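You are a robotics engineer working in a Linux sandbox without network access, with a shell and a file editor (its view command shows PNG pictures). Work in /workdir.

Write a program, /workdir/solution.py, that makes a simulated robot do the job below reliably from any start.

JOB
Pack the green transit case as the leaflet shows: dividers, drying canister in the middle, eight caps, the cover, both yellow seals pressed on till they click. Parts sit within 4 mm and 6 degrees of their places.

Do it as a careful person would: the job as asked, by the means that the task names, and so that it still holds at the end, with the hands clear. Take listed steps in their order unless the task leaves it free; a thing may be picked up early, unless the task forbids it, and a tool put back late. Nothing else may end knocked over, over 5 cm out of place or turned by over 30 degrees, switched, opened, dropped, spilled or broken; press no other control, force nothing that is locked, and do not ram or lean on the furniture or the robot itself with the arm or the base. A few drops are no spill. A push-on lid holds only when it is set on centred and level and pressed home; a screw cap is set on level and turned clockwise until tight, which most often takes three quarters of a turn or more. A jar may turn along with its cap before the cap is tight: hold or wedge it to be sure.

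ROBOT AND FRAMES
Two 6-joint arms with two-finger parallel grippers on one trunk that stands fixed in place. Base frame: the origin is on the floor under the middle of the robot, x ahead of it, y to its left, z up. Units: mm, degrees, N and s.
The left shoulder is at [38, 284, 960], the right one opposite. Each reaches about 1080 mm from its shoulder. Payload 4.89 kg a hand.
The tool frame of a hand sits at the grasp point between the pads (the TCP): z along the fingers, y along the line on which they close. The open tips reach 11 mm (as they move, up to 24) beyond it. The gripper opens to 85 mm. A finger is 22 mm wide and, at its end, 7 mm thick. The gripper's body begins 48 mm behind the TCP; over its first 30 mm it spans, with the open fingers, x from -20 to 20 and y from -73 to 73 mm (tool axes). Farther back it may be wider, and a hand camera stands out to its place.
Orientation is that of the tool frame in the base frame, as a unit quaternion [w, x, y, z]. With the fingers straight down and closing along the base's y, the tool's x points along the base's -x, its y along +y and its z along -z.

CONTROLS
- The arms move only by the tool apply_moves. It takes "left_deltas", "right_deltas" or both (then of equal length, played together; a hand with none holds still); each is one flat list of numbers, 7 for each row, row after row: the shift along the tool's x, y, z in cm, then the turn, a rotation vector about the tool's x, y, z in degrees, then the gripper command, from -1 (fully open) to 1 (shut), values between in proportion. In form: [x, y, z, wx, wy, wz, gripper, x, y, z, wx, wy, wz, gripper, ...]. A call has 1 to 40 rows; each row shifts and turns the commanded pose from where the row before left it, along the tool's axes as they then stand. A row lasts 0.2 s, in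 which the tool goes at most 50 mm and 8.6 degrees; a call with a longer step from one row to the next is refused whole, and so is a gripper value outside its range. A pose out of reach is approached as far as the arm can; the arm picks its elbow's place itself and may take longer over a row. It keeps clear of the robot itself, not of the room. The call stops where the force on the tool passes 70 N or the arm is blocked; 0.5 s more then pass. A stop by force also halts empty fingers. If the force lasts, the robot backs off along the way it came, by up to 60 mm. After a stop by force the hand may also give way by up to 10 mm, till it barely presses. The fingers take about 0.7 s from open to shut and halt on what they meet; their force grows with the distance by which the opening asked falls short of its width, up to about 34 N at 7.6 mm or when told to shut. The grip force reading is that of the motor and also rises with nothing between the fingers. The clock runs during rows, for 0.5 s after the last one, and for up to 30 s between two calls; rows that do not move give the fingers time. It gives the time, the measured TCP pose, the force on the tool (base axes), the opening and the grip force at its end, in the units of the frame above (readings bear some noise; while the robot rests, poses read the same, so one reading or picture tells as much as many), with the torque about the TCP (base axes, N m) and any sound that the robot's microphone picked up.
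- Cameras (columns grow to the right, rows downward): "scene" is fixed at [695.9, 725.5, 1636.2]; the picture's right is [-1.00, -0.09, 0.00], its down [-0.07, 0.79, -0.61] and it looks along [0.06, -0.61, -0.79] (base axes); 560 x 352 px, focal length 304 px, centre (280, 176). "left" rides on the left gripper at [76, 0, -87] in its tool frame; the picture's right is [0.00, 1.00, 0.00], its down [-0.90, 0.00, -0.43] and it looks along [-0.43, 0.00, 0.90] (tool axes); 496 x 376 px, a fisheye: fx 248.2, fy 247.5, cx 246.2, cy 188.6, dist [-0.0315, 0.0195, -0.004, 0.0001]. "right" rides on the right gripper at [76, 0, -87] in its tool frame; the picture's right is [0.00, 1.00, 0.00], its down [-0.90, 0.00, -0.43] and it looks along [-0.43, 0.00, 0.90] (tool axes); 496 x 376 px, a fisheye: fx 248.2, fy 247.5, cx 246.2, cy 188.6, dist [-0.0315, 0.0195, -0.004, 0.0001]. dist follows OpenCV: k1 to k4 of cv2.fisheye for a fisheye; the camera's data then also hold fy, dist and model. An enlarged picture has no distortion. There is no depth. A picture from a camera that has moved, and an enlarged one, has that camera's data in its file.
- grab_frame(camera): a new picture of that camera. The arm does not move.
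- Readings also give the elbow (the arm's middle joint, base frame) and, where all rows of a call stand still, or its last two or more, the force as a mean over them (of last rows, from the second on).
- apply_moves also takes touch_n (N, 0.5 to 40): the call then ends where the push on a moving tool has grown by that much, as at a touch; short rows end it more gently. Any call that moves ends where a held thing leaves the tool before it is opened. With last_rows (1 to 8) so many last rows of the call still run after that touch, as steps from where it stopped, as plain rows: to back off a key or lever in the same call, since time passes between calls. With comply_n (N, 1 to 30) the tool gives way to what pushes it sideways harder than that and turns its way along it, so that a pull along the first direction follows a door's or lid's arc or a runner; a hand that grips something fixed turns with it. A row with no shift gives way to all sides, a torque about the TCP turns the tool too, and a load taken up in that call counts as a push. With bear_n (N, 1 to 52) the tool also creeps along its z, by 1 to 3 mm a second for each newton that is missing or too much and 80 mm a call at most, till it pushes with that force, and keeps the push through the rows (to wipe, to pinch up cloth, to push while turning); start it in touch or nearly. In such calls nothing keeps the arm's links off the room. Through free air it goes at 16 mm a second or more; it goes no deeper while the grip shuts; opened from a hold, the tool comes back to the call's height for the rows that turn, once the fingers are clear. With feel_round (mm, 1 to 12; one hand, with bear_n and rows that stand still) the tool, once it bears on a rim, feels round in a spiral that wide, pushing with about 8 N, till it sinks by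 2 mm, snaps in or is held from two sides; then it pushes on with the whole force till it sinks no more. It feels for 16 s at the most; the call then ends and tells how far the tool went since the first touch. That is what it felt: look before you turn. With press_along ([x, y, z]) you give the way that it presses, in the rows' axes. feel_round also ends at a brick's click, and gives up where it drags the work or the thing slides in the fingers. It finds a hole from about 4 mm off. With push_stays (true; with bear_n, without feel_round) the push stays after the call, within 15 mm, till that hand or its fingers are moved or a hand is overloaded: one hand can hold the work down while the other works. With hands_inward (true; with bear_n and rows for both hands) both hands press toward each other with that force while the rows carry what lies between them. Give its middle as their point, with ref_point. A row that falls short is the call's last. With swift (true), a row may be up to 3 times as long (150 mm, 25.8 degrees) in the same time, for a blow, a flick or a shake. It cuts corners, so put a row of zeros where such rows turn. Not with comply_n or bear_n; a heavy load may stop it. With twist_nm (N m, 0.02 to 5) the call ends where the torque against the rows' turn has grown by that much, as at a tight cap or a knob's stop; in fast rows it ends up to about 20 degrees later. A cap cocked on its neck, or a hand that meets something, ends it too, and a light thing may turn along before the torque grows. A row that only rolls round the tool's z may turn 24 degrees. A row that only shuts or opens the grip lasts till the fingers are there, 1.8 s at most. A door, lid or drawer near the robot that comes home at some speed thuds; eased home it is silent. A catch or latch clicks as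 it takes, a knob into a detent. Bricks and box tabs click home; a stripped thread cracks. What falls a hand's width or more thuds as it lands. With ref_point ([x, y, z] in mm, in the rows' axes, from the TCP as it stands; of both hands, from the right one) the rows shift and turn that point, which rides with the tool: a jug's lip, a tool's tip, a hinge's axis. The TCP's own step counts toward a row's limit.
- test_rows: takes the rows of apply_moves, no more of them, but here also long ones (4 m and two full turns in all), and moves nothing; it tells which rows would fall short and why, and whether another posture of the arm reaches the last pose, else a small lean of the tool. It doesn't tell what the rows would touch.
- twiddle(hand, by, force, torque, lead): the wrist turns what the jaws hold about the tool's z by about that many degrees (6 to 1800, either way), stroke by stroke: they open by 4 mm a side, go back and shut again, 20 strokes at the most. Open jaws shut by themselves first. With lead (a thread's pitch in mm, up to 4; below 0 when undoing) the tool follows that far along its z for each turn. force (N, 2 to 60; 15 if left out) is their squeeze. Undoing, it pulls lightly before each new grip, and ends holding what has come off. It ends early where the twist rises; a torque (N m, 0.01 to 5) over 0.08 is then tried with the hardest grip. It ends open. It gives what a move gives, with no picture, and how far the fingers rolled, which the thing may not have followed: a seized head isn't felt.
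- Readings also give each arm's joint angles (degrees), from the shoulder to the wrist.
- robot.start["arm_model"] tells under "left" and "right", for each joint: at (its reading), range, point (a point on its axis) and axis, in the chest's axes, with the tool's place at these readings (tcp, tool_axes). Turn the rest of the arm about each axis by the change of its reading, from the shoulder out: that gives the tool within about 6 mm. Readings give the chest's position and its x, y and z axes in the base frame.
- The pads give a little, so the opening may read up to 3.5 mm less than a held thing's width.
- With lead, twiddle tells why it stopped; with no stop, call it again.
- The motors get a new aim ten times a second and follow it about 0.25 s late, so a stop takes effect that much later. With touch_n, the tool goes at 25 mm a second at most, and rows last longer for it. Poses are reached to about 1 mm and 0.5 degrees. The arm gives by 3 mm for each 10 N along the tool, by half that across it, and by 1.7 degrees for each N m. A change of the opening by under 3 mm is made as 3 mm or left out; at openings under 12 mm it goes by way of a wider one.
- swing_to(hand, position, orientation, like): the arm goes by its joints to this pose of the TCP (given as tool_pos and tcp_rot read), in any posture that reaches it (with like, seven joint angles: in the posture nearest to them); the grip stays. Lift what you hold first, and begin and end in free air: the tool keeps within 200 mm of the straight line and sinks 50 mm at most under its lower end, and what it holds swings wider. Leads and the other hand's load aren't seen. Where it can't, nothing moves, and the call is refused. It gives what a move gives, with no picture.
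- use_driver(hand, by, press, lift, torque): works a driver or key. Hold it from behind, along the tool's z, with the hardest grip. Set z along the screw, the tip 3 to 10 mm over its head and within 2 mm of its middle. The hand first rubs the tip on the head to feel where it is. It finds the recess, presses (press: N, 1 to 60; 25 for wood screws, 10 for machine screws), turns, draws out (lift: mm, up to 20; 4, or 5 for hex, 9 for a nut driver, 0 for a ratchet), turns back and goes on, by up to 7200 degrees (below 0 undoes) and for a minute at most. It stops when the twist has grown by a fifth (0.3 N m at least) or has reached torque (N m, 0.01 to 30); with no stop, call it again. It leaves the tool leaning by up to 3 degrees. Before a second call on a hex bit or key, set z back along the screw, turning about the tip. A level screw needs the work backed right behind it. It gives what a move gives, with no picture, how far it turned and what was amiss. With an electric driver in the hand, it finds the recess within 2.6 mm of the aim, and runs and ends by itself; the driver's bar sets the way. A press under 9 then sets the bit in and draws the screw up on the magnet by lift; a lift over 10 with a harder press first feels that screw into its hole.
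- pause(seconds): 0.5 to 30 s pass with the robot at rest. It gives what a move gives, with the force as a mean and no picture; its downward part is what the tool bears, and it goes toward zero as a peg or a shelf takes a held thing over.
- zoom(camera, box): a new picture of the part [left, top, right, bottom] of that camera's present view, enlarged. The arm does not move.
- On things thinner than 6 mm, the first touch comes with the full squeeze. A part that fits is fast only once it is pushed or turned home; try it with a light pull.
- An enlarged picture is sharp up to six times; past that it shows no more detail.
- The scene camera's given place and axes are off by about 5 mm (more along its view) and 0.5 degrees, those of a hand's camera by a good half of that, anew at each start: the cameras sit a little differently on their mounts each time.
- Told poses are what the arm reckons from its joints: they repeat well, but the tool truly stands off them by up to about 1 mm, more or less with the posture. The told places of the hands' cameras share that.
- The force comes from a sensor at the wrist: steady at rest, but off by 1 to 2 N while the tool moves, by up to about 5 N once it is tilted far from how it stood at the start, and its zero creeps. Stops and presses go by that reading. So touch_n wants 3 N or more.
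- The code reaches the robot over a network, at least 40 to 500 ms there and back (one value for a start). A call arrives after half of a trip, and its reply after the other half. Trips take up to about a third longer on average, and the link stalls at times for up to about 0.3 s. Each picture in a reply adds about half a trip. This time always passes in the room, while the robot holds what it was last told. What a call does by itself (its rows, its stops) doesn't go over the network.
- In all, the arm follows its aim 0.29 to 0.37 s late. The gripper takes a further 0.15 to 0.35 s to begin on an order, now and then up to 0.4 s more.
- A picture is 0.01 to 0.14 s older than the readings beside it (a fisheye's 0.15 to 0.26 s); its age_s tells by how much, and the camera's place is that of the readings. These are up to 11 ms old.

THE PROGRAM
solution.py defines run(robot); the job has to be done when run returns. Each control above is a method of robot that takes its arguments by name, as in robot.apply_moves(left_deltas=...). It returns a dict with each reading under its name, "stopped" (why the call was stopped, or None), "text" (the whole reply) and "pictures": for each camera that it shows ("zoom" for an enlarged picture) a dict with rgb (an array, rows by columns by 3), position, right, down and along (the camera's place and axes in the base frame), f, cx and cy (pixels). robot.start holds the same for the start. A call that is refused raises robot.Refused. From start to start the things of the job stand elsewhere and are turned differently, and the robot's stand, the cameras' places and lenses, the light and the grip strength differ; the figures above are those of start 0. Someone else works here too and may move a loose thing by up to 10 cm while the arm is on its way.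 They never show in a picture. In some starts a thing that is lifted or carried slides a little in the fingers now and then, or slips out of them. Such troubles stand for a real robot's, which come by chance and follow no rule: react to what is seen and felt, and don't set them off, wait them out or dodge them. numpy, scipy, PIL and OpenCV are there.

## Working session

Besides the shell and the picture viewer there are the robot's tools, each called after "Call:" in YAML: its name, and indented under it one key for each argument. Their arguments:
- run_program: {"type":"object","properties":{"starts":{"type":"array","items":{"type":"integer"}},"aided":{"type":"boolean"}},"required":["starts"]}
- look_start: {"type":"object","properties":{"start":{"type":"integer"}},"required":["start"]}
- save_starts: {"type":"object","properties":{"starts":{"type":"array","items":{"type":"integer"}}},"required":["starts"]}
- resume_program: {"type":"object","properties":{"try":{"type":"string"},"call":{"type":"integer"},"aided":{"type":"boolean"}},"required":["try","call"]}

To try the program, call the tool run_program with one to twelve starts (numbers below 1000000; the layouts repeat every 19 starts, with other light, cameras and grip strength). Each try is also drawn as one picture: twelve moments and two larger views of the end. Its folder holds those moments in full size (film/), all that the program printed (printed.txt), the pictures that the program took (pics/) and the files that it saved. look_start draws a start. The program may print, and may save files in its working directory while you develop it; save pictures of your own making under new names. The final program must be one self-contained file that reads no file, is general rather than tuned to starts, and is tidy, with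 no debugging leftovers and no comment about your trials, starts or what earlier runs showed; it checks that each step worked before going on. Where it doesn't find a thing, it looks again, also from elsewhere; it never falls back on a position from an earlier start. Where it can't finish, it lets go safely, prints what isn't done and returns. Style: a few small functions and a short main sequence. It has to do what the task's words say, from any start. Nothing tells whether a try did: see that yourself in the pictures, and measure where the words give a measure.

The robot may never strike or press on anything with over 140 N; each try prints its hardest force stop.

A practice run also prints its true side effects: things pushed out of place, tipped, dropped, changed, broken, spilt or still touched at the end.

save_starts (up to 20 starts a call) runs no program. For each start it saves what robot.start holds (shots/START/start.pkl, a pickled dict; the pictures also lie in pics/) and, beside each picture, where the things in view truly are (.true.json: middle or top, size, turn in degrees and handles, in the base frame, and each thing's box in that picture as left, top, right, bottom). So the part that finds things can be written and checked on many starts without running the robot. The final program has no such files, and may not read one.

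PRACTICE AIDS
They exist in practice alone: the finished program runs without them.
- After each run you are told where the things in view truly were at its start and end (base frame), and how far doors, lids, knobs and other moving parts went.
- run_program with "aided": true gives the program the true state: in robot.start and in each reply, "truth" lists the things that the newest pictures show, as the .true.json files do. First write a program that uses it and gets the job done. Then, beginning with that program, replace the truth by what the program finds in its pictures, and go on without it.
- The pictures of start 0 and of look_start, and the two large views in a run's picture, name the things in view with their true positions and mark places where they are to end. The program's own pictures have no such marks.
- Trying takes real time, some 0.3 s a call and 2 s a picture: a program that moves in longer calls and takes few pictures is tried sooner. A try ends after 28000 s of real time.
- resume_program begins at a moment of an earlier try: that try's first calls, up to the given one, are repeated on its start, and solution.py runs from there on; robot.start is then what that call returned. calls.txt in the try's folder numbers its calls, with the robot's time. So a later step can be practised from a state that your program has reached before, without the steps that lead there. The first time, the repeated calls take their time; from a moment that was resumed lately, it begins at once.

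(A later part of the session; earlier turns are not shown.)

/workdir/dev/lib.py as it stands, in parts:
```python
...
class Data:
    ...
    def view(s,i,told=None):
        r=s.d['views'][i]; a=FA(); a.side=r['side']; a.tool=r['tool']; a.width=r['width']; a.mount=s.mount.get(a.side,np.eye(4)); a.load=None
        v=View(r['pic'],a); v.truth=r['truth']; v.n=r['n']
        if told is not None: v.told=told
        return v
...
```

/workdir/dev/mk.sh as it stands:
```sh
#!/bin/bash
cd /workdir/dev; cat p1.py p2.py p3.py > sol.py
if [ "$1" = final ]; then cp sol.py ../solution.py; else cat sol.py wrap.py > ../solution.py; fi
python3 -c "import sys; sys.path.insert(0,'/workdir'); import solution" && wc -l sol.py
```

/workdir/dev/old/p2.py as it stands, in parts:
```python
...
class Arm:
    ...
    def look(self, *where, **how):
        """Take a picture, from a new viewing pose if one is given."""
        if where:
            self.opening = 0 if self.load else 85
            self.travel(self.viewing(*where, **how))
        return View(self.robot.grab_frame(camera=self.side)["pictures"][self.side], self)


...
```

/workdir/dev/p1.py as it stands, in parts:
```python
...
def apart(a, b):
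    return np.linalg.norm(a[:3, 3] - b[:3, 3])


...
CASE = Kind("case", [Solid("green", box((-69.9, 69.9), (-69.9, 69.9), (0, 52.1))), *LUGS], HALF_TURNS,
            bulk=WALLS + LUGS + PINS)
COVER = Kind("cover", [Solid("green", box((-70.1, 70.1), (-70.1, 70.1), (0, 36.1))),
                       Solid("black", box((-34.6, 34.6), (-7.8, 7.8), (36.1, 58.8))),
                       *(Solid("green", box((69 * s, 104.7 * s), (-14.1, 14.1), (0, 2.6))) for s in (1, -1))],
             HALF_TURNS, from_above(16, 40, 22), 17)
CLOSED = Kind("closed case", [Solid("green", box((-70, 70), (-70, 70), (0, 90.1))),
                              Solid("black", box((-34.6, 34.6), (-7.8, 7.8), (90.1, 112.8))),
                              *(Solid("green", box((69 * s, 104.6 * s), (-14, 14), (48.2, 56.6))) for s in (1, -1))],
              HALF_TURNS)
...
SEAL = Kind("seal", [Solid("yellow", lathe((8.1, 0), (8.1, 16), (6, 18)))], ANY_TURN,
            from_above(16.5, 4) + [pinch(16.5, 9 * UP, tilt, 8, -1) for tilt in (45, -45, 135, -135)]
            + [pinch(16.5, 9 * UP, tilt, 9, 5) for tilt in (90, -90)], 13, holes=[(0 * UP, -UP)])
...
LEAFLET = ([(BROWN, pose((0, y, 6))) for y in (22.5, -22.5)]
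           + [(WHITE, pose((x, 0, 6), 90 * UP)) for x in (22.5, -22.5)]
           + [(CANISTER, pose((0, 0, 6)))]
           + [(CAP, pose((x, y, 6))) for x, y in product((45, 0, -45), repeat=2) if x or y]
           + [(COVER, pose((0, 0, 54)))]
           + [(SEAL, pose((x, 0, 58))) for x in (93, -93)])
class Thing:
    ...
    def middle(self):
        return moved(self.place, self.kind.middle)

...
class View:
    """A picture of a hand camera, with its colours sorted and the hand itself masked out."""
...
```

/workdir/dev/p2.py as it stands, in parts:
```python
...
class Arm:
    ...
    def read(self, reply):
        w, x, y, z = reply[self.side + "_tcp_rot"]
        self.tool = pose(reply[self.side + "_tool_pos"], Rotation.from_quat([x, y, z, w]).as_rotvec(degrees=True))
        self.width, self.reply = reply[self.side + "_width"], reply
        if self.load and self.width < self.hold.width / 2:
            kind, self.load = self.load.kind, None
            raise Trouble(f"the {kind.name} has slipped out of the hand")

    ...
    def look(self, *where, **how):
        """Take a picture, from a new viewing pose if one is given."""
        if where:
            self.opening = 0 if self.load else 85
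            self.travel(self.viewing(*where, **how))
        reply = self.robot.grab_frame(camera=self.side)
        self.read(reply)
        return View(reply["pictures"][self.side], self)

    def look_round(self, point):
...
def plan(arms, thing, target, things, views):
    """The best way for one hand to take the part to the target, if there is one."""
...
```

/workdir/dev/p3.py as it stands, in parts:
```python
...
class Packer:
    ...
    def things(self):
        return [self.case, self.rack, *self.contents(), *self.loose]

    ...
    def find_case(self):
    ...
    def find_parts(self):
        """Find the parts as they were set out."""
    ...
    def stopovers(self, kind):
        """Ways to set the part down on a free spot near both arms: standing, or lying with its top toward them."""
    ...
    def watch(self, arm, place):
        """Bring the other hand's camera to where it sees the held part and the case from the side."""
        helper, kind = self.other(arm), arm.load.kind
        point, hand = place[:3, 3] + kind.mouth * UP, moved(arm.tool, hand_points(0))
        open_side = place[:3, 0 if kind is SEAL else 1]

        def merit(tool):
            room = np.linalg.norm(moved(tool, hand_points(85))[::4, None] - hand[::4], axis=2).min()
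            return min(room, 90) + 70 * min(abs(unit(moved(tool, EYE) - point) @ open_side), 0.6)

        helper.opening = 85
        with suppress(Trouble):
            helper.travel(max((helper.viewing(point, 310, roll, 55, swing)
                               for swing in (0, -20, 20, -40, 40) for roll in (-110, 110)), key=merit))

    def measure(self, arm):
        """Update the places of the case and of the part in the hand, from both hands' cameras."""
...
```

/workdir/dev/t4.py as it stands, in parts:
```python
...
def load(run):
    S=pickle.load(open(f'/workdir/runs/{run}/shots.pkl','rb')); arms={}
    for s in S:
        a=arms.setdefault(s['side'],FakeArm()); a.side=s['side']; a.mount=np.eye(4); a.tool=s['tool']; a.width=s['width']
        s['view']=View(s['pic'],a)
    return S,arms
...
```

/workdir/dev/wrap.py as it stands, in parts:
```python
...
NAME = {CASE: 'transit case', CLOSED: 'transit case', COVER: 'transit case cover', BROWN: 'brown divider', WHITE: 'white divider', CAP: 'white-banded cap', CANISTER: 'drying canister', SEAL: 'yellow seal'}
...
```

```bash
cd /workdir/dev; wc -l p1.py p2.py p3.py wrap.py; cat > t12.py <<'E'
exec(open('/workdir/dev/lib.py').read()+open('/workdir/dev/p3.py').read())
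import pickle
class R: pass
for run in sys.argv[1:]:
    D=Data(run); r=R(); r.start=pickle.load(open('/workdir/shots/%s/start.pkl'%run.split('start')[1],'rb'))
    P=Packer(r); P.views=[D.view(i) for i in range(6)]; t=time.time()
    P.find_case(); P.find_parts()
    truth=[x for v in P.views for x in v.truth]
    out=[]
    for th in [P.case]+P.loose:
        L=[x for x in truth if x['name']==NAME[th.kind]]
        out.append('%s %.1f'%(th.kind.name[:3],min([np.linalg.norm(np.array(x['centre'])[:2]-th.middle()[:2]) for x in L],default=-1)))
    print(run,round(time.time()-t),len(P.loose),' '.join(out))
    t=time.time(); out=[]
    for kind,seat in LEAFLET:
        th=min([x for x in P.loose if x.kind is kind],key=lambda t:apart(t.place,P.case.place)); tg=[P.case.place@seat]+(P.stopovers(kind) if kind.round else []); P.loose.remove(th)
        for n,g in enumerate(tg):
            w=plan(P.arms,th,Thing(kind,g),P.things(),P.views)
            if w: break
        out.append('XXX' if not w else '%s%s%d(%.0f)'%('VIA'*n,w.arm.side[0],round(np.degrees(np.arctan2(w.hold.tool[0,2],-w.hold.tool[2,2]))),w.cost))
        P.packed.append((kind,seat)); P.case.kind=CLOSED if kind in (COVER,SEAL) else CASE
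    print('   ',round(time.time()-t),' '.join(out),flush=True)
E
(python3 t12.py 008_start0 008_start2 008_start3 008_start5 008_start6 008_start8 > o1.txt 2>&1 & python3 t12.py 008_start9 008_start10 008_start11 008_start12 008_start13 008_start14 > o2.txt 2>&1; wait); cat o1.txt o2.txt
```

```text
  471 p1.py
  197 p2.py
  263 p3.py
   81 wrap.py
 1012 total
008_start0 44 16 cas 0.4 bro 0.7 bro 0.6 whi 0.6 whi 1.5 cov 1.8 can 1.7 cap 1.4 cap 1.6 cap 0.9 cap 0.8 cap 0.9 cap 1.7 cap 0.7 cap 0.9 sea 320.1 sea 0.5
    10 l0(17) l0(13) l0(12) l0(17) r0(1) r0(0) r0(1) r8(4) r8(1) r0(0) r22(3) r0(0) r0(0) l0(20) r8(9) r8(2)
008_start2 39 16 cas 1.7 bro 0.3 bro 0.8 whi 0.9 whi 1.0 cov 0.3 can 1.8 cap 2.1 cap 1.4 cap 3.3 cap 1.2 cap 3.2 cap 1.7 cap 2.9 cap 1.9 sea 2.1 sea 319.6
    13 r8(18) r8(15) l15(19) r15(25) r29(5) r0(0) r8(3) l42(15) r0(6) r8(2) r15(2) r0(0) r8(2) l-42(22) l-15(7) r8(2)
008_start3 36 16 cas 0.7 bro 2.0 bro 2.0 whi 2.1 whi 2.1 cov 2.3 can 2.6 cap 1.8 cap 0.7 cap 2.2 cap 2.2 cap 0.9 cap 2.4 cap 3.3 cap 2.3 sea 2.7 sea 174.1
    11 l0(19) l0(13) l0(20) l0(13) r0(1) r0(0) r0(3) r22(3) r15(2) r0(1) r0(0) r0(0) r0(0) l0(19) r8(2) r8(3)
008_start5 40 16 cas 0.2 bro 1.6 bro 1.5 whi 1.4 whi 1.3 cov 1.1 can 0.7 cap 0.8 cap 0.8 cap 0.6 cap 1.3 cap 1.7 cap 0.9 cap 0.2 cap 0.6 sea 170.8 sea 0.3
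    13 r8(19) r8(15) l8(17) r15(25) r0(0) r29(6) r0(1) r15(5) r15(2) r-8(3) r15(2) r0(0) r8(1) l22(19) l8(2) r-8(3)
008_start6 36 16 cas 0.3 bro 2.0 bro 1.7 whi 1.5 whi 1.3 cov 1.3 can 0.7 cap 0.2 cap 0.7 cap 0.4 cap 0.1 cap 1.7 cap 1.2 cap 1.0 cap 0.4 sea 1.6 sea 88.1
    13 l0(17) l8(13) l0(12) l0(18) r0(0) r29(6) l0(1) r15(5) l0(0) r15(6) r15(9) r0(5) r8(1) l15(16) r8(8) r8(2)
008_start8 34 16 cas 0.3 bro 0.9 bro 0.8 whi 0.7 whi 1.0 cov 1.1 can 0.5 cap 0.5 cap 0.6 cap 0.3 cap 0.5 cap 1.0 cap 1.1 cap 2.0 cap 1.8 sea 0.9 sea 326.5
    9 l0(18) l0(12) l0(18) l0(12) r0(0) r0(1) l0(0) r8(1) r29(4) r8(1) r0(0) r0(0) r0(0) l0(20) l8(5) r8(3)
008_start9 42 16 cas 1.1 bro 0.8 bro 0.8 whi 0.8 whi 1.8 cov 0.3 can 0.9 cap 0.2 cap 1.4 cap 1.2 cap 3.4 cap 1.6 cap 2.6 cap 0.9 cap 1.1 sea 125.9 sea 1.5
    7 r0(17) r0(12) l8(14) r0(18) r0(0) r0(0) r0(5) r8(4) r29(4) r0(1) r0(0) r8(1) r0(1) l-22(21) r0(4) r8(2)
008_start10 39 16 cas 0.5 bro 1.0 bro 1.0 whi 1.0 whi 1.0 cov 0.7 can 2.2 cap 1.0 cap 1.3 cap 1.7 cap 1.4 cap 1.9 cap 2.0 cap 1.9 cap 1.8 sea 266.5 sea 1.2
    12 l0(17) l0(13) l0(12) l0(18) r0(0) r15(2) r0(0) r8(1) r0(2) r8(1) r0(0) r0(0) r0(0) l0(19) r-8(19) r8(2)
008_start11 40 16 cas 1.7 bro 1.0 bro 1.0 whi 1.1 whi 1.9 cov 1.6 can 1.4 cap 0.6 cap 0.2 cap 0.2 cap 1.4 cap 0.4 cap 1.2 cap 1.3 cap 7.2 sea 56.6 sea 1.5
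    10 l8(17) r0(12) r0(13) r0(17) r0(0) r0(0) r0(0) r22(8) l29(4) r8(1) r8(1) r0(0) r8(1) l22(18) r-8(2) r8(2)
008_start12 40 16 cas 0.5 bro 0.7 bro 0.7 whi 0.7 whi 0.7 cov 1.8 can 1.2 cap 1.0 cap 1.4 cap 0.7 cap 0.2 cap 1.2 cap 0.8 cap 1.2 cap 0.6 sea 81.0 sea 1.0
    12 l8(17) l-15(15) l0(19) l0(14) r0(1) l0(0) r29(4) l8(2) l22(3) r8(2) r8(1) r0(0) r0(1) l8(18) r8(8) r-15(4)
008_start13 39 16 cas 0.7 bro 0.4 bro 0.4 whi 0.3 whi 0.3 cov 0.5 can 1.5 cap 0.7 cap 1.0 cap 0.9 cap 1.1 cap 0.9 cap 1.2 cap 1.3 cap 1.7 sea 107.8 sea 1.5
    12 l0(18) l0(12) l0(14) l0(19) r0(0) r15(2) r8(1) r8(1) r0(2) r0(4) r8(1) r0(1) r0(0) l0(17) r15(10) r8(2)
008_start14 38 16 cas 0.4 bro 0.8 bro 0.8 whi 0.7 whi 0.6 cov 0.3 can 1.6 cap 1.5 cap 0.9 cap 0.8 cap 1.8 cap 1.8 cap 0.7 cap 0.8 cap 0.8 sea 0.6 sea 130.4
    11 l8(18) r0(14) l0(21) l-15(21) r0(0) r0(4) r0(3) r22(3) r0(0) r8(1) r29(4) r0(0) r22(4) l8(16) r8(2) r0(5)
```

Call:
run_program:
  starts: [15,16,17,18,20,23,26,29,30,32,33,34]
  aided: true

```text
start 15: the program ran to its end; ended at 10 s after 4 calls; force stops 0; side effects: none; picture: runs/009_start15/film.png
truly, at the start (base frame, mm): transit case middle [894.0, -30.0, 775.0], turned 105.0 degrees; brown divider middle [707.0, 175.0, 767.0], turned -90.0 degrees; brown divider middle [752.0, 175.0, 767.0], turned -90.0 degrees; white divider middle [797.0, 175.0, 767.0], turned -90.0 degrees; white divider middle [842.0, 175.0, 767.0], turned -90.0 degrees; white-banded cap middle [758.0, -75.0, 779.0], turned 134.0 degrees; white-banded cap middle [702.0, 41.0, 779.0], turned 173.0 degrees; white-banded cap middle [678.0, -26.0, 779.0], turned -50.0 degrees; white-banded cap middle [731.0, -440.0, 779.0], turned 8.0 degrees; white-banded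 cap middle [825.0, -207.0, 785.0], turned -89.0 degrees; white-banded cap middle [989.0, -437.0, 779.0], turned 140.0 degrees; white-banded cap middle [1016.0, -286.0, 779.0], turned 154.0 degrees; white-banded cap middle [890.0, -268.0, 785.0], turned -89.0 degrees; drying canister middle [760.0, -352.0, 778.0], turned 30.0 degrees; transit case cover middle [894.0, 381.0, 770.0], turned -159.0 degrees; yellow seal middle [922.0, -398.0, 749.0], turned 175.0 degrees
truly, at the end (base frame, mm): transit case middle [894.0, -30.0, 775.0], turned 105.0 degrees; brown divider middle [707.0, 175.0, 767.0], turned -90.0 degrees; brown divider middle [752.0, 175.0, 767.0], turned -90.0 degrees; white divider middle [797.0, 175.0, 767.0], turned -90.0 degrees; white divider middle [842.0, 175.0, 767.0], turned -90.0 degrees; white-banded cap middle [758.0, -75.0, 779.0], turned 134.0 degrees; white-banded cap middle [702.0, 41.0, 779.0], turned 173.0 degrees; white-banded cap middle [678.0, -26.0, 779.0], turned -50.0 degrees; white-banded cap middle [731.0, -440.0, 779.0], turned 8.0 degrees; white-banded cap middle [825.0, -207.0, 785.0], turned -89.0 degrees; white-banded cap middle [989.0, -437.0, 779.0], turned 140.0 degrees; white-banded cap middle [1016.0, -286.0, 779.0], turned 154.0 degrees; white-banded cap middle [890.0, -268.0, 785.0], turned -89.0 degrees; drying canister middle [760.0, -352.0, 778.0], turned 30.0 degrees; transit case cover middle [894.0, 381.0, 770.0], turned -159.0 degrees; yellow seal middle [922.0, -398.0, 749.0], turned 175.0 degrees
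ook(np.array([790 + shift, -arm.inward * y, BENCH]), 460)
  File "solution.py", line 612, in look
    self.read(reply)
    ~~~~~~~~~^^^^^^^
  File "solution.py", line 489, in read
    w, x, y, z = reply[self.side + "_tcp_rot"]
                 ~~~~~^^^^^^^^^^^^^^^^^^^^^^^^
KeyError: 'right_tcp_rot'

start 16: the program ran to its end; ended at 10 s after 4 calls; force stops 0; side effects: none; picture: runs/009_start16/film.png
truly, at the start (base frame, mm): transit case middle [835.0, -30.0, 775.0], turned -90.0 degrees; brown divider middle [707.0, 175.0, 767.0], turned -90.0 degrees; brown divider middle [752.0, 175.0, 767.0], turned -90.0 degrees; white divider middle [797.0, 175.0, 767.0], turned -90.0 degrees; white divider middle [842.0, 175.0, 767.0], turned -90.0 degrees; white-banded cap middle [701.0, 7.0, 779.0], turned -46.0 degrees; white-banded cap middle [690.0, -152.0, 779.0], turned -73.0 degrees; white-banded cap middle [689.0, -65.0, 779.0], turned 88.0 degrees; white-banded cap middle [991.0, -133.0, 779.0], turned 48.0 degrees; white-banded cap middle [818.0, -208.0, 785.0], turned -89.0 degrees; white-banded cap middle [819.0, -271.0, 785.0], turned -89.0 degrees; white-banded cap middle [1023.0, 8.0, 779.0], turned 168.0 degrees; white-banded cap middle [1056.0, -336.0, 779.0], turned -1.0 degrees; drying canister middle [885.0, -354.0, 778.0], turned -159.0 degrees; transit case cover middle [926.0, 371.0, 770.0], turned 18.0 degrees; yellow seal middle [739.0, -391.0, 749.0], turned -103.0 degrees
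truly, at the end (base frame, mm): transit case middle [835.0, -30.0, 775.0], turned -90.0 degrees; brown divider middle [707.0, 175.0, 767.0], turned -90.0 degrees; brown divider middle [752.0, 175.0, 767.0], turned -90.0 degrees; white divider middle [797.0, 175.0, 767.0], turned -90.0 degrees; white divider middle [842.0, 175.0, 767.0], turned -90.0 degrees; white-banded cap middle [701.0, 7.0, 779.0], turned -46.0 degrees; white-banded cap middle [690.0, -152.0, 779.0], turned -73.0 degrees; white-banded cap middle [689.0, -65.0, 779.0], turned 88.0 degrees; white-banded cap middle [991.0, -133.0, 779.0], turned 48.0 degrees; white-banded cap middle [818.0, -208.0, 785.0], turned -89.0 degrees; white-banded cap middle [819.0, -271.0, 785.0], turned -89.0 degrees; white-banded cap middle [1023.0, 8.0, 779.0], turned 168.0 degrees; white-banded cap middle [1056.0, -336.0, 779.0], turned -1.0 degrees; drying canister middle [885.0, -354.0, 778.0], turned -159.0 degrees; transit case cover middle [926.0, 371.0, 770.0], turned 18.0 degrees; yellow seal middle [739.0, -391.0, 749.0], turned -103.0 degrees
ook(np.array([790 + shift, -arm.inward * y, BENCH]), 460)
  File "solution.py", line 612, in look
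    self.read(reply)
    ~~~~~~~~~^^^^^^^
  File "solution.py", line 489, in read
    w, x, y, z = reply[self.side + "_tcp_rot"]
                 ~~~~~^^^^^^^^^^^^^^^^^^^^^^^^
KeyError: 'right_tcp_rot'

start 17: the program ran to its end; ended at 10 s after 4 calls; force stops 0; side effects: none; picture: runs/009_start17/film.png
truly, at the start (base frame, mm): transit case middle [790.0, -47.0, 775.0], turned 10.0 degrees; brown divider middle [658.0, 125.0, 767.0], turned -90.0 degrees; brown divider middle [703.0, 125.0, 767.0], turned -90.0 degrees; white divider middle [748.0, 125.0, 767.0], turned -90.0 degrees; white divider middle [793.0, 125.0, 767.0], turned -90.0 degrees; white-banded cap middle [608.0, -291.0, 779.0], turned -133.0 degrees; white-banded cap middle [732.0, -498.0, 779.0], turned 73.0 degrees; white-banded cap middle [682.0, -400.0, 779.0], turned -44.0 degrees; white-banded cap middle [973.0, -405.0, 779.0], turned 31.0 degrees; white-banded cap middle [929.0, -176.0, 779.0], turned -97.0 degrees; white-banded cap middle [840.0, -450.0, 779.0], turned -131.0 degrees; white-banded cap middle [939.0, -256.0, 779.0], turned 82.0 degrees; white-banded cap middle [855.0, -322.0, 785.0], turned -90.0 degrees; drying canister middle [731.0, -182.0, 778.0], turned 48.0 degrees; transit case cover middle [881.0, 369.0, 770.0], turned 53.0 degrees; yellow seal middle [832.0, -184.0, 749.0], turned -21.0 degrees
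truly, at the end (base frame, mm): transit case middle [790.0, -47.0, 775.0], turned 10.0 degrees; brown divider middle [658.0, 125.0, 767.0], turned -90.0 degrees; brown divider middle [703.0, 125.0, 767.0], turned -90.0 degrees; white divider middle [748.0, 125.0, 767.0], turned -90.0 degrees; white divider middle [793.0, 125.0, 767.0], turned -90.0 degrees; white-banded cap middle [608.0, -291.0, 779.0], turned -133.0 degrees; white-banded cap middle [732.0, -498.0, 779.0], turned 73.0 degrees; white-banded cap middle [682.0, -400.0, 779.0], turned -44.0 degrees; white-banded cap middle [973.0, -405.0, 779.0], turned 31.0 degrees; white-banded cap middle [929.0, -176.0, 779.0], turned -97.0 degrees; white-banded cap middle [840.0, -450.0, 779.0], turned -131.0 degrees; white-banded cap middle [939.0, -256.0, 779.0], turned 82.0 degrees; white-banded cap middle [855.0, -322.0, 785.0], turned -90.0 degrees; drying canister middle [731.0, -182.0, 778.0], turned 48.0 degrees; transit case cover middle [881.0, 369.0, 770.0], turned 53.0 degrees; yellow seal middle [832.0, -184.0, 749.0], turned -21.0 degrees
ook(np.array([790 + shift, -arm.inward * y, BENCH]), 460)
  File "solution.py", line 612, in look
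    self.read(reply)
    ~~~~~~~~~^^^^^^^
  File "solution.py", line 489, in read
    w, x, y, z = reply[self.side + "_tcp_rot"]
                 ~~~~~^^^^^^^^^^^^^^^^^^^^^^^^
KeyError: 'right_tcp_rot'

start 18: the program ran to its end; ended at 10 s after 4 calls; force stops 0; side effects: none; picture: runs/009_start18/film.png
truly, at the start (base frame, mm): transit case middle [836.0, -32.0, 775.0], turned -94.0 degrees; brown divider middle [708.0, 175.0, 767.0], turned -90.0 degrees; brown divider middle [752.0, 175.0, 767.0], turned -90.0 degrees; white divider middle [797.0, 175.0, 767.0], turned -90.0 degrees; white divider middle [842.0, 175.0, 767.0], turned -90.0 degrees; white-banded cap middle [686.0, -134.0, 779.0], turned 23.0 degrees; white-banded cap middle [695.0, 14.0, 779.0], turned -153.0 degrees; white-banded cap middle [758.0, -243.0, 785.0], turned -89.0 degrees; white-banded cap middle [711.0, -496.0, 779.0], turned -47.0 degrees; white-banded cap middle [980.0, 10.0, 779.0], turned -153.0 degrees; white-banded cap middle [955.0, -132.0, 779.0], turned -21.0 degrees; white-banded cap middle [975.0, -351.0, 779.0], turned -2.0 degrees; white-banded cap middle [885.0, -303.0, 785.0], turned -89.0 degrees; drying canister middle [969.0, -421.0, 778.0], turned 164.0 degrees; transit case cover middle [889.0, 393.0, 770.0], turned -136.0 degrees; yellow seal middle [828.0, -398.0, 749.0], turned 41.0 degrees
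truly, at the end (base frame, mm): transit case middle [836.0, -32.0, 775.0], turned -94.0 degrees; brown divider middle [708.0, 175.0, 767.0], turned -90.0 degrees; brown divider middle [752.0, 175.0, 767.0], turned -90.0 degrees; white divider middle [797.0, 175.0, 767.0], turned -90.0 degrees; white divider middle [842.0, 175.0, 767.0], turned -90.0 degrees; white-banded cap middle [686.0, -134.0, 779.0], turned 23.0 degrees; white-banded cap middle [695.0, 14.0, 779.0], turned -153.0 degrees; white-banded cap middle [758.0, -243.0, 785.0], turned -89.0 degrees; white-banded cap middle [711.0, -496.0, 779.0], turned -47.0 degrees; white-banded cap middle [980.0, 10.0, 779.0], turned -153.0 degrees; white-banded cap middle [955.0, -132.0, 779.0], turned -21.0 degrees; white-banded cap middle [975.0, -351.0, 779.0], turned -2.0 degrees; white-banded cap middle [885.0, -303.0, 785.0], turned -89.0 degrees; drying canister middle [969.0, -421.0, 778.0], turned 164.0 degrees; transit case cover middle [889.0, 393.0, 770.0], turned -136.0 degrees; yellow seal middle [828.0, -398.0, 749.0], turned 41.0 degrees
ook(np.array([790 + shift, -arm.inward * y, BENCH]), 460)
  File "solution.py", line 612, in look
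    self.read(reply)
    ~~~~~~~~~^^^^^^^
  File "solution.py", line 489, in read
    w, x, y, z = reply[self.side + "_tcp_rot"]
                 ~~~~~^^^^^^^^^^^^^^^^^^^^^^^^
KeyError: 'right_tcp_rot'

start 20: the program ran to its end; ended at 11 s after 4 calls; force stops 0; side effects: none; picture: runs/009_start20/film.png
truly, at the start (base frame, mm): transit case middle [770.0, -30.0, 775.0], turned -102.0 degrees; brown divider middle [657.0, 175.0, 767.0], turned -90.0 degrees; brown divider middle [702.0, 175.0, 767.0], turned -90.0 degrees; white divider middle [747.0, 175.0, 767.0], turned -90.0 degrees; white divider middle [792.0, 175.0, 767.0], turned -90.0 degrees; white-banded cap middle [665.0, -208.0, 785.0], turned -90.0 degrees; white-banded cap middle [606.0, -186.0, 779.0], turned -77.0 degrees; white-banded cap middle [632.0, -56.0, 779.0], turned -39.0 degrees; white-banded cap middle [748.0, -488.0, 779.0], turned -43.0 degrees; white-banded cap middle [997.0, -291.0, 779.0], turned -80.0 degrees; white-banded cap middle [791.0, -271.0, 785.0], turned -90.0 degrees; white-banded cap middle [905.0, -19.0, 779.0], turned 173.0 degrees; white-banded cap middle [906.0, -121.0, 779.0], turned 113.0 degrees; drying canister middle [669.0, -409.0, 778.0], turned -165.0 degrees; transit case cover middle [866.0, 386.0, 770.0], turned 57.0 degrees; yellow seal middle [832.0, -402.0, 749.0], turned 4.0 degrees
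truly, at the end (base frame, mm): transit case middle [770.0, -30.0, 775.0], turned -102.0 degrees; brown divider middle [657.0, 175.0, 767.0], turned -90.0 degrees; brown divider middle [702.0, 175.0, 767.0], turned -90.0 degrees; white divider middle [747.0, 175.0, 767.0], turned -90.0 degrees; white divider middle [792.0, 175.0, 767.0], turned -90.0 degrees; white-banded cap middle [665.0, -208.0, 785.0], turned -90.0 degrees; white-banded cap middle [606.0, -186.0, 779.0], turned -77.0 degrees; white-banded cap middle [632.0, -56.0, 779.0], turned -39.0 degrees; white-banded cap middle [748.0, -488.0, 779.0], turned -43.0 degrees; white-banded cap middle [997.0, -291.0, 779.0], turned -80.0 degrees; white-banded cap middle [791.0, -271.0, 785.0], turned -90.0 degrees; white-banded cap middle [905.0, -19.0, 779.0], turned 173.0 degrees; white-banded cap middle [906.0, -121.0, 779.0], turned 113.0 degrees; drying canister middle [669.0, -409.0, 778.0], turned -165.0 degrees; transit case cover middle [866.0, 386.0, 770.0], turned 57.0 degrees; yellow seal middle [832.0, -402.0, 749.0], turned 4.0 degrees
ook(np.array([790 + shift, -arm.inward * y, BENCH]), 460)
  File "solution.py", line 612, in look
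    self.read(reply)
    ~~~~~~~~~^^^^^^^
  File "solution.py", line 489, in read
    w, x, y, z = reply[self.side + "_tcp_rot"]
                 ~~~~~^^^^^^^^^^^^^^^^^^^^^^^^
KeyError: 'right_tcp_rot'

start 23: the program ran to its end; ended at 10 s after 4 calls; force stops 0; side effects: none; picture: runs/009_start23/film.png
truly, at the start (base frame, mm): transit case middle [892.0, -47.0, 775.0], turned -88.0 degrees; brown divider middle [758.0, 175.0, 767.0], turned -90.0 degrees; brown divider middle [802.0, 175.0, 767.0], turned -90.0 degrees; white divider middle [847.0, 175.0, 767.0], turned -90.0 degrees; white divider middle [892.0, 175.0, 767.0], turned -90.0 degrees; white-banded cap middle [750.0, -126.0, 779.0], turned 53.0 degrees; white-banded cap middle [757.0, -418.0, 779.0], turned 134.0 degrees; white-banded cap middle [867.0, -379.0, 779.0], turned 17.0 degrees; white-banded cap middle [946.0, -357.0, 779.0], turned 114.0 degrees; white-banded cap middle [892.0, -208.0, 785.0], turned -90.0 degrees; white-banded cap middle [1056.0, -250.0, 779.0], turned 166.0 degrees; white-banded cap middle [972.0, 100.0, 779.0], turned 89.0 degrees; white-banded cap middle [1029.0, -96.0, 779.0], turned -90.0 degrees; drying canister middle [859.0, -491.0, 778.0], turned 7.0 degrees; transit case cover middle [944.0, 407.0, 770.0], turned -177.0 degrees; yellow seal middle [747.0, -46.0, 749.0], turned 115.0 degrees
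truly, at the end (base frame, mm): transit case middle [892.0, -47.0, 775.0], turned -88.0 degrees; brown divider middle [758.0, 175.0, 767.0], turned -90.0 degrees; brown divider middle [802.0, 175.0, 767.0], turned -90.0 degrees; white divider middle [847.0, 175.0, 767.0], turned -90.0 degrees; white divider middle [892.0, 175.0, 767.0], turned -90.0 degrees; white-banded cap middle [750.0, -126.0, 779.0], turned 53.0 degrees; white-banded cap middle [757.0, -418.0, 779.0], turned 134.0 degrees; white-banded cap middle [867.0, -379.0, 779.0], turned 17.0 degrees; white-banded cap middle [946.0, -357.0, 779.0], turned 114.0 degrees; white-banded cap middle [892.0, -208.0, 785.0], turned -90.0 degrees; white-banded cap middle [1056.0, -250.0, 779.0], turned 166.0 degrees; white-banded cap middle [972.0, 100.0, 779.0], turned 89.0 degrees; white-banded cap middle [1029.0, -96.0, 779.0], turned -90.0 degrees; drying canister middle [859.0, -491.0, 778.0], turned 7.0 degrees; transit case cover middle [944.0, 407.0, 770.0], turned -177.0 degrees; yellow seal middle [747.0, -46.0, 749.0], turned 115.0 degrees
ook(np.array([790 + shift, -arm.inward * y, BENCH]), 460)
  File "solution.py", line 612, in look
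    self.read(reply)
    ~~~~~~~~~^^^^^^^
  File "solution.py", line 489, in read
    w, x, y, z = reply[self.side + "_tcp_rot"]
                 ~~~~~^^^^^^^^^^^^^^^^^^^^^^^^
KeyError: 'right_tcp_rot'

start 26: the program ran to its end; ended at 9 s after 4 calls; force stops 0; side effects: none; picture: runs/009_start26/film.png
truly, at the start (base frame, mm): transit case middle [785.0, -30.0, 775.0], turned -90.0 degrees; brown divider middle [658.0, 175.0, 767.0], turned -90.0 degrees; brown divider middle [703.0, 175.0, 767.0], turned -90.0 degrees; white divider middle [748.0, 175.0, 767.0], turned -90.0 degrees; white divider middle [792.0, 175.0, 767.0], turned -90.0 degrees; white-banded cap middle [727.0, -499.0, 779.0], turned -110.0 degrees; white-banded cap middle [708.0, -361.0, 779.0], turned -124.0 degrees; white-banded cap middle [896.0, -134.0, 779.0], turned 99.0 degrees; white-banded cap middle [922.0, -13.0, 779.0], turned 152.0 degrees; white-banded cap middle [940.0, -246.0, 779.0], turned 29.0 degrees; white-banded cap middle [1034.0, -252.0, 779.0], turned 88.0 degrees; white-banded cap middle [900.0, 97.0, 779.0], turned -108.0 degrees; white-banded cap middle [869.0, -373.0, 779.0], turned 95.0 degrees; drying canister middle [853.0, -457.0, 778.0], turned 37.0 degrees; transit case cover middle [796.0, 391.0, 770.0], turned 156.0 degrees; yellow seal middle [922.0, -426.0, 749.0], turned 161.0 degrees
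truly, at the end (base frame, mm): transit case middle [785.0, -30.0, 775.0], turned -90.0 degrees; brown divider middle [658.0, 175.0, 767.0], turned -90.0 degrees; brown divider middle [703.0, 175.0, 767.0], turned -90.0 degrees; white divider middle [748.0, 175.0, 767.0], turned -90.0 degrees; white divider middle [792.0, 175.0, 767.0], turned -90.0 degrees; white-banded cap middle [727.0, -499.0, 779.0], turned -110.0 degrees; white-banded cap middle [708.0, -361.0, 779.0], turned -124.0 degrees; white-banded cap middle [896.0, -134.0, 779.0], turned 99.0 degrees; white-banded cap middle [922.0, -13.0, 779.0], turned 152.0 degrees; white-banded cap middle [940.0, -246.0, 779.0], turned 29.0 degrees; white-banded cap middle [1034.0, -252.0, 779.0], turned 88.0 degrees; white-banded cap middle [900.0, 97.0, 779.0], turned -108.0 degrees; white-banded cap middle [869.0, -373.0, 779.0], turned 95.0 degrees; drying canister middle [853.0, -457.0, 778.0], turned 37.0 degrees; transit case cover middle [796.0, 391.0, 770.0], turned 156.0 degrees; yellow seal middle [922.0, -426.0, 749.0], turned 161.0 degrees
ook(np.array([790 + shift, -arm.inward * y, BENCH]), 460)
  File "solution.py", line 612, in look
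    self.read(reply)
    ~~~~~~~~~^^^^^^^
  File "solution.py", line 489, in read
    w, x, y, z = reply[self.side + "_tcp_rot"]
                 ~~~~~^^^^^^^^^^^^^^^^^^^^^^^^
KeyError: 'right_tcp_rot'

start 29: the program ran to its end; ended at 10 s after 4 calls; force stops 0; side effects: none; picture: runs/009_start29/film.png
truly, at the start (base frame, mm): transit case middle [785.0, -30.0, 775.0], turned -90.0 degrees; brown divider middle [657.0, 175.0, 767.0], turned -90.0 degrees; brown divider middle [702.0, 175.0, 767.0], turned -90.0 degrees; white divider middle [747.0, 175.0, 767.0], turned -90.0 degrees; white divider middle [792.0, 175.0, 767.0], turned -90.0 degrees; white-banded cap middle [699.0, -381.0, 779.0], turned 124.0 degrees; white-banded cap middle [703.0, -489.0, 779.0], turned 45.0 degrees; white-banded cap middle [658.0, -39.0, 779.0], turned -50.0 degrees; white-banded cap middle [790.0, -355.0, 779.0], turned 150.0 degrees; white-banded cap middle [913.0, -115.0, 779.0], turned -139.0 degrees; white-banded cap middle [789.0, -262.0, 785.0], turned -88.0 degrees; white-banded cap middle [931.0, -274.0, 779.0], turned 41.0 degrees; white-banded cap middle [907.0, -14.0, 779.0], turned 93.0 degrees; drying canister middle [922.0, -388.0, 778.0], turned 168.0 degrees; transit case cover middle [816.0, 407.0, 770.0], turned -109.0 degrees; yellow seal middle [597.0, -279.0, 749.0], turned -97.0 degrees
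truly, at the end (base frame, mm): transit case middle [785.0, -30.0, 775.0], turned -90.0 degrees; brown divider middle [657.0, 175.0, 767.0], turned -90.0 degrees; brown divider middle [702.0, 175.0, 767.0], turned -90.0 degrees; white divider middle [747.0, 175.0, 767.0], turned -90.0 degrees; white divider middle [792.0, 175.0, 767.0], turned -90.0 degrees; white-banded cap middle [699.0, -381.0, 779.0], turned 124.0 degrees; white-banded cap middle [703.0, -489.0, 779.0], turned 45.0 degrees; white-banded cap middle [658.0, -39.0, 779.0], turned -50.0 degrees; white-banded cap middle [790.0, -355.0, 779.0], turned 150.0 degrees; white-banded cap middle [913.0, -115.0, 779.0], turned -139.0 degrees; white-banded cap middle [789.0, -262.0, 785.0], turned -88.0 degrees; white-banded cap middle [931.0, -274.0, 779.0], turned 41.0 degrees; white-banded cap middle [907.0, -14.0, 779.0], turned 93.0 degrees; drying canister middle [922.0, -388.0, 778.0], turned 168.0 degrees; transit case cover middle [816.0, 407.0, 770.0], turned -109.0 degrees; yellow seal middle [597.0, -279.0, 749.0], turned -97.0 degrees
ook(np.array([790 + shift, -arm.inward * y, BENCH]), 460)
  File "solution.py", line 612, in look
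    self.read(reply)
    ~~~~~~~~~^^^^^^^
  File "solution.py", line 489, in read
    w, x, y, z = reply[self.side + "_tcp_rot"]
                 ~~~~~^^^^^^^^^^^^^^^^^^^^^^^^
KeyError: 'right_tcp_rot'

start 30: the program ran to its end; ended at 11 s after 4 calls; force stops 0; side effects: none; picture: runs/009_start30/film.png
truly, at the start (base frame, mm): transit case middle [778.0, -142.0, 775.0], turned -94.0 degrees; brown divider middle [658.0, 75.0, 767.0], turned -90.0 degrees; brown divider middle [703.0, 75.0, 767.0], turned -90.0 degrees; white divider middle [748.0, 75.0, 767.0], turned -90.0 degrees; white divider middle [792.0, 75.0, 767.0], turned -90.0 degrees; white-banded cap middle [655.0, -210.0, 779.0], turned -25.0 degrees; white-banded cap middle [641.0, -66.0, 779.0], turned 175.0 degrees; white-banded cap middle [933.0, -14.0, 779.0], turned 113.0 degrees; white-banded cap middle [670.0, -544.0, 779.0], turned -131.0 degrees; white-banded cap middle [943.0, -331.0, 779.0], turned -70.0 degrees; white-banded cap middle [948.0, -557.0, 779.0], turned 150.0 degrees; white-banded cap middle [941.0, -89.0, 779.0], turned -112.0 degrees; white-banded cap middle [946.0, -425.0, 779.0], turned 94.0 degrees; drying canister middle [867.0, -525.0, 778.0], turned 35.0 degrees; transit case cover middle [837.0, 284.0, 770.0], turned -25.0 degrees; yellow seal middle [752.0, -443.0, 749.0], turned -116.0 degrees
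truly, at the end (base frame, mm): transit case middle [778.0, -142.0, 775.0], turned -94.0 degrees; brown divider middle [658.0, 75.0, 767.0], turned -90.0 degrees; brown divider middle [703.0, 75.0, 767.0], turned -90.0 degrees; white divider middle [748.0, 75.0, 767.0], turned -90.0 degrees; white divider middle [792.0, 75.0, 767.0], turned -90.0 degrees; white-banded cap middle [655.0, -210.0, 779.0], turned -25.0 degrees; white-banded cap middle [641.0, -66.0, 779.0], turned 175.0 degrees; white-banded cap middle [933.0, -14.0, 779.0], turned 113.0 degrees; white-banded cap middle [670.0, -544.0, 779.0], turned -131.0 degrees; white-banded cap middle [943.0, -331.0, 779.0], turned -70.0 degrees; white-banded cap middle [948.0, -557.0, 779.0], turned 150.0 degrees; white-banded cap middle [941.0, -89.0, 779.0], turned -112.0 degrees; white-banded cap middle [946.0, -425.0, 779.0], turned 94.0 degrees; drying canister middle [867.0, -525.0, 778.0], turned 35.0 degrees; transit case cover middle [837.0, 284.0, 770.0], turned -25.0 degrees; yellow seal middle [752.0, -443.0, 749.0], turned -116.0 degrees
ook(np.array([790 + shift, -arm.inward * y, BENCH]), 460)
  File "solution.py", line 612, in look
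    self.read(reply)
    ~~~~~~~~~^^^^^^^
  File "solution.py", line 489, in read
    w, x, y, z = reply[self.side + "_tcp_rot"]
                 ~~~~~^^^^^^^^^^^^^^^^^^^^^^^^
KeyError: 'right_tcp_rot'

start 32: the program ran to its end; ended at 10 s after 4 calls; force stops 0; side effects: none; picture: runs/009_start32/film.png
truly, at the start (base frame, mm): transit case middle [811.0, -5.0, 775.0], turned -168.0 degrees; brown divider middle [658.0, 175.0, 767.0], turned -90.0 degrees; brown divider middle [703.0, 175.0, 767.0], turned -90.0 degrees; white divider middle [748.0, 175.0, 767.0], turned -90.0 degrees; white divider middle [793.0, 175.0, 767.0], turned -90.0 degrees; white-banded cap middle [651.0, -78.0, 779.0], turned 60.0 degrees; white-banded cap middle [608.0, -208.0, 779.0], turned 110.0 degrees; white-banded cap middle [937.0, -227.0, 779.0], turned 17.0 degrees; white-banded cap middle [932.0, -405.0, 779.0], turned -122.0 degrees; white-banded cap middle [832.0, -437.0, 779.0], turned -162.0 degrees; white-banded cap middle [792.0, -272.0, 785.0], turned -90.0 degrees; white-banded cap middle [906.0, -139.0, 779.0], turned 149.0 degrees; white-banded cap middle [945.0, -319.0, 779.0], turned -176.0 degrees; drying canister middle [661.0, -430.0, 778.0], turned 26.0 degrees; transit case cover middle [794.0, 333.0, 770.0], turned 3.0 degrees; yellow seal middle [753.0, -434.0, 749.0], turned 167.0 degrees
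truly, at the end (base frame, mm): transit case middle [811.0, -5.0, 775.0], turned -168.0 degrees; brown divider middle [658.0, 175.0, 767.0], turned -90.0 degrees; brown divider middle [703.0, 175.0, 767.0], turned -90.0 degrees; white divider middle [748.0, 175.0, 767.0], turned -90.0 degrees; white divider middle [793.0, 175.0, 767.0], turned -90.0 degrees; white-banded cap middle [651.0, -78.0, 779.0], turned 60.0 degrees; white-banded cap middle [608.0, -208.0, 779.0], turned 110.0 degrees; white-banded cap middle [937.0, -227.0, 779.0], turned 17.0 degrees; white-banded cap middle [932.0, -405.0, 779.0], turned -122.0 degrees; white-banded cap middle [832.0, -437.0, 779.0], turned -162.0 degrees; white-banded cap middle [792.0, -272.0, 785.0], turned -90.0 degrees; white-banded cap middle [906.0, -139.0, 779.0], turned 149.0 degrees; white-banded cap middle [945.0, -319.0, 779.0], turned -176.0 degrees; drying canister middle [661.0, -430.0, 778.0], turned 26.0 degrees; transit case cover middle [794.0, 333.0, 770.0], turned 3.0 degrees; yellow seal middle [753.0, -434.0, 749.0], turned 167.0 degrees
ook(np.array([790 + shift, -arm.inward * y, BENCH]), 460)
  File "solution.py", line 612, in look
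    self.read(reply)
    ~~~~~~~~~^^^^^^^
  File "solution.py", line 489, in read
    w, x, y, z = reply[self.side + "_tcp_rot"]
                 ~~~~~^^^^^^^^^^^^^^^^^^^^^^^^
KeyError: 'right_tcp_rot'

start 33: the program ran to its end; ended at 11 s after 4 calls; force stops 0; side effects: none; picture: runs/009_start33/film.png
truly, at the start (base frame, mm): transit case middle [795.0, -102.0, 775.0], turned -14.0 degrees; brown divider middle [707.0, 125.0, 767.0], turned -90.0 degrees; brown divider middle [752.0, 125.0, 767.0], turned -90.0 degrees; white divider middle [797.0, 125.0, 767.0], turned -90.0 degrees; white divider middle [842.0, 125.0, 767.0], turned -90.0 degrees; white-banded cap middle [654.0, -261.0, 779.0], turned 85.0 degrees; white-banded cap middle [680.0, -469.0, 779.0], turned -126.0 degrees; white-banded cap middle [812.0, -413.0, 779.0], turned -134.0 degrees; white-banded cap middle [1032.0, -425.0, 779.0], turned 41.0 degrees; white-banded cap middle [842.0, -258.0, 785.0], turned -90.0 degrees; white-banded cap middle [936.0, -417.0, 779.0], turned 12.0 degrees; white-banded cap middle [1002.0, -256.0, 779.0], turned 163.0 degrees; white-banded cap middle [1042.0, -347.0, 779.0], turned 155.0 degrees; drying canister middle [758.0, -510.0, 778.0], turned 68.0 degrees; transit case cover middle [799.0, 324.0, 770.0], turned 163.0 degrees; yellow seal middle [872.0, -416.0, 749.0], turned 26.0 degrees
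truly, at the end (base frame, mm): transit case middle [795.0, -102.0, 775.0], turned -14.0 degrees; brown divider middle [707.0, 125.0, 767.0], turned -90.0 degrees; brown divider middle [752.0, 125.0, 767.0], turned -90.0 degrees; white divider middle [797.0, 125.0, 767.0], turned -90.0 degrees; white divider middle [842.0, 125.0, 767.0], turned -90.0 degrees; white-banded cap middle [654.0, -261.0, 779.0], turned 85.0 degrees; white-banded cap middle [680.0, -469.0, 779.0], turned -126.0 degrees; white-banded cap middle [812.0, -413.0, 779.0], turned -134.0 degrees; white-banded cap middle [1032.0, -425.0, 779.0], turned 41.0 degrees; white-banded cap middle [842.0, -258.0, 785.0], turned -90.0 degrees; white-banded cap middle [936.0, -417.0, 779.0], turned 12.0 degrees; white-banded cap middle [1002.0, -256.0, 779.0], turned 163.0 degrees; white-banded cap middle [1042.0, -347.0, 779.0], turned 155.0 degrees; drying canister middle [758.0, -510.0, 778.0], turned 68.0 degrees; transit case cover middle [799.0, 324.0, 770.0], turned 163.0 degrees; yellow seal middle [872.0, -416.0, 749.0], turned 26.0 degrees
ook(np.array([790 + shift, -arm.inward * y, BENCH]), 460)
  File "solution.py", line 612, in look
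    self.read(reply)
    ~~~~~~~~~^^^^^^^
  File "solution.py", line 489, in read
    w, x, y, z = reply[self.side + "_tcp_rot"]
                 ~~~~~^^^^^^^^^^^^^^^^^^^^^^^^
KeyError: 'right_tcp_rot'

start 34: the program ran to its end; ended at 10 s after 4 calls; force stops 0; side effects: none; picture: runs/009_start34/film.png
truly, at the start (base frame, mm): transit case middle [894.0, -30.0, 775.0], turned 105.0 degrees; brown divider middle [708.0, 175.0, 767.0], turned -90.0 degrees; brown divider middle [752.0, 175.0, 767.0], turned -90.0 degrees; white divider middle [797.0, 175.0, 767.0], turned -90.0 degrees; white divider middle [842.0, 175.0, 767.0], turned -90.0 degrees; white-banded cap middle [758.0, -75.0, 779.0], turned 134.0 degrees; white-banded cap middle [702.0, 41.0, 779.0], turned 173.0 degrees; white-banded cap middle [678.0, -26.0, 779.0], turned -50.0 degrees; white-banded cap middle [731.0, -440.0, 779.0], turned 8.0 degrees; white-banded cap middle [825.0, -207.0, 785.0], turned -89.0 degrees; white-banded cap middle [989.0, -437.0, 779.0], turned 140.0 degrees; white-banded cap middle [1016.0, -286.0, 779.0], turned 154.0 degrees; white-banded cap middle [890.0, -268.0, 785.0], turned -89.0 degrees; drying canister middle [760.0, -352.0, 778.0], turned 30.0 degrees; transit case cover middle [894.0, 381.0, 770.0], turned -159.0 degrees; yellow seal middle [922.0, -398.0, 749.0], turned 175.0 degrees
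truly, at the end (base frame, mm): transit case middle [894.0, -30.0, 775.0], turned 105.0 degrees; brown divider middle [708.0, 175.0, 767.0], turned -90.0 degrees; brown divider middle [752.0, 175.0, 767.0], turned -90.0 degrees; white divider middle [797.0, 175.0, 767.0], turned -90.0 degrees; white divider middle [842.0, 175.0, 767.0], turned -90.0 degrees; white-banded cap middle [758.0, -75.0, 779.0], turned 134.0 degrees; white-banded cap middle [702.0, 41.0, 779.0], turned 173.0 degrees; white-banded cap middle [678.0, -26.0, 779.0], turned -50.0 degrees; white-banded cap middle [731.0, -440.0, 779.0], turned 8.0 degrees; white-banded cap middle [825.0, -207.0, 785.0], turned -89.0 degrees; white-banded cap middle [989.0, -437.0, 779.0], turned 140.0 degrees; white-banded cap middle [1016.0, -286.0, 779.0], turned 154.0 degrees; white-banded cap middle [890.0, -268.0, 785.0], turned -89.0 degrees; drying canister middle [760.0, -352.0, 778.0], turned 30.0 degrees; transit case cover middle [894.0, 381.0, 770.0], turned -159.0 degrees; yellow seal middle [922.0, -398.0, 749.0], turned 175.0 degrees
ook(np.array([790 + shift, -arm.inward * y, BENCH]), 460)
  File "solution.py", line 612, in look
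    self.read(reply)
    ~~~~~~~~~^^^^^^^
  File "solution.py", line 489, in read
    w, x, y, z = reply[self.side + "_tcp_rot"]
                 ~~~~~^^^^^^^^^^^^^^^^^^^^^^^^
KeyError: 'right_tcp_rot'
```

```bash
cd /workdir/dev; python3 - <<'E'
s=open('p2.py').read()
s=s.replace('''        reply = self.robot.grab_frame(camera=self.side)
        self.read(reply)
        return View(reply["pictures"][self.side], self)
''','''        return View(self.robot.grab_frame(camera=self.side)["pictures"][self.side], self)
''')
open('p2.py','w').write(s)
s=open('p3.py').read()
s=s.replace('''for roll in (-110, 110)), key=merit))
''','''for roll in (-110, 110)), key=merit))
        arm.read(helper.reply)
''')
open('p3.py','w').write(s)
E
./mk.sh
```

```text
930 sol.py
```

Call:
run_program:
  starts: [15,29]
  aided: true

```text
start 15: the program ran to its end; ended at 305 s after 99 calls; force stops 0; side effects: none; picture: runs/010_start15/film.png
truly, at the start (base frame, mm): transit case middle [894.0, -30.0, 775.0], turned 105.0 degrees; brown divider middle [707.0, 175.0, 767.0], turned -90.0 degrees; brown divider middle [752.0, 175.0, 767.0], turned -90.0 degrees; white divider middle [797.0, 175.0, 767.0], turned -90.0 degrees; white divider middle [842.0, 175.0, 767.0], turned -90.0 degrees; white-banded cap middle [758.0, -75.0, 779.0], turned 134.0 degrees; white-banded cap middle [702.0, 41.0, 779.0], turned 173.0 degrees; white-banded cap middle [678.0, -26.0, 779.0], turned -50.0 degrees; white-banded cap middle [731.0, -440.0, 779.0], turned 8.0 degrees; white-banded cap middle [825.0, -207.0, 785.0], turned -89.0 degrees; white-banded cap middle [989.0, -437.0, 779.0], turned 140.0 degrees; white-banded cap middle [1016.0, -286.0, 779.0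], turned 154.0 degrees; white-banded cap middle [890.0, -268.0, 785.0], turned -89.0 degrees; drying canister middle [760.0, -352.0, 778.0], turned 30.0 degrees; transit case cover middle [894.0, 381.0, 770.0], turned -159.0 degrees; yellow seal middle [922.0, -398.0, 749.0], turned 175.0 degrees
truly, at the end (base frame, mm): transit case middle [894.0, -30.0, 775.0], turned 105.0 degrees; brown divider middle [916.0, -26.0, 792.0], turned -75.0 degrees; brown divider middle [872.0, -37.0, 769.0], turned -75.0 degrees; white divider middle [797.0, 175.0, 767.0], turned -90.0 degrees; white divider middle [842.0, 175.0, 767.0], turned -90.0 degrees; white-banded cap middle [758.0, -75.0, 779.0], turned 134.0 degrees; white-banded cap middle [702.0, 41.0, 779.0], turned 173.0 degrees; white-banded cap middle [678.0, -26.0, 779.0], turned -50.0 degrees; white-banded cap middle [731.0, -440.0, 779.0], turned 8.0 degrees; white-banded cap middle [825.0, -207.0, 785.0], turned -89.0 degrees; white-banded cap middle [989.0, -437.0, 779.0], turned 140.0 degrees; white-banded cap middle [1016.0, -286.0, 779.0], turned 154.0 degrees; white-banded cap middle [890.0, -268.0, 785.0], turned -89.0 degrees; drying canister middle [760.0, -352.0, 778.0], turned 30.0 degrees; transit case cover middle [894.0, 381.0, 770.0], turned -159.0 degrees; yellow seal middle [922.0, -398.0, 749.0], turned 175.0 degrees
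Trying again: the brown divider is not home.
                 ~~~~~~^^^^^^^^^^^^^^^^^^^^^^^^^^
  File "solution.py", line 250, in sample
    return values[:len(flat)].reshape(*pixels.shape[:-1], *image.shape[2:])
           ~~~~~~~~~~~~~~~~~~~~~~~~~~^^^^^^^^^^^^^^^^^^^^^^^^^^^^^^^^^^^^^^
TypeError: reshape() takes exactly 1 argument (0 given)

start 29: the program ran to its end; ended at 801 s after 332 calls; force stops 0; side effects: none; picture: runs/010_start29/film.png
truly, at the start (base frame, mm): transit case middle [785.0, -30.0, 775.0], turned -90.0 degrees; brown divider middle [657.0, 175.0, 767.0], turned -90.0 degrees; brown divider middle [702.0, 175.0, 767.0], turned -90.0 degrees; white divider middle [747.0, 175.0, 767.0], turned -90.0 degrees; white divider middle [792.0, 175.0, 767.0], turned -90.0 degrees; white-banded cap middle [699.0, -381.0, 779.0], turned 124.0 degrees; white-banded cap middle [703.0, -489.0, 779.0], turned 45.0 degrees; white-banded cap middle [658.0, -39.0, 779.0], turned -50.0 degrees; white-banded cap middle [790.0, -355.0, 779.0], turned 150.0 degrees; white-banded cap middle [913.0, -115.0, 779.0], turned -139.0 degrees; white-banded cap middle [789.0, -262.0, 785.0], turned -88.0 degrees; white-banded cap middle [931.0, -274.0, 779.0], turned 41.0 degrees; white-banded cap middle [907.0, -14.0, 779.0], turned 93.0 degrees; drying canister middle [922.0, -388.0, 778.0], turned 168.0 degrees; transit case cover middle [816.0, 407.0, 770.0], turned -109.0 degrees; yellow seal middle [597.0, -279.0, 749.0], turned -97.0 degrees
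truly, at the end (base frame, mm): transit case middle [785.0, -30.0, 775.0], turned -90.0 degrees; transit case cover middle [785.0, -30.0, 824.0], turned 90.0 degrees; yellow seal middle [785.0, 63.0, 807.0], turned -23.0 degrees; yellow seal middle [785.0, -123.0, 807.0], turned 125.0 degrees
The case is packed and sealed.
```

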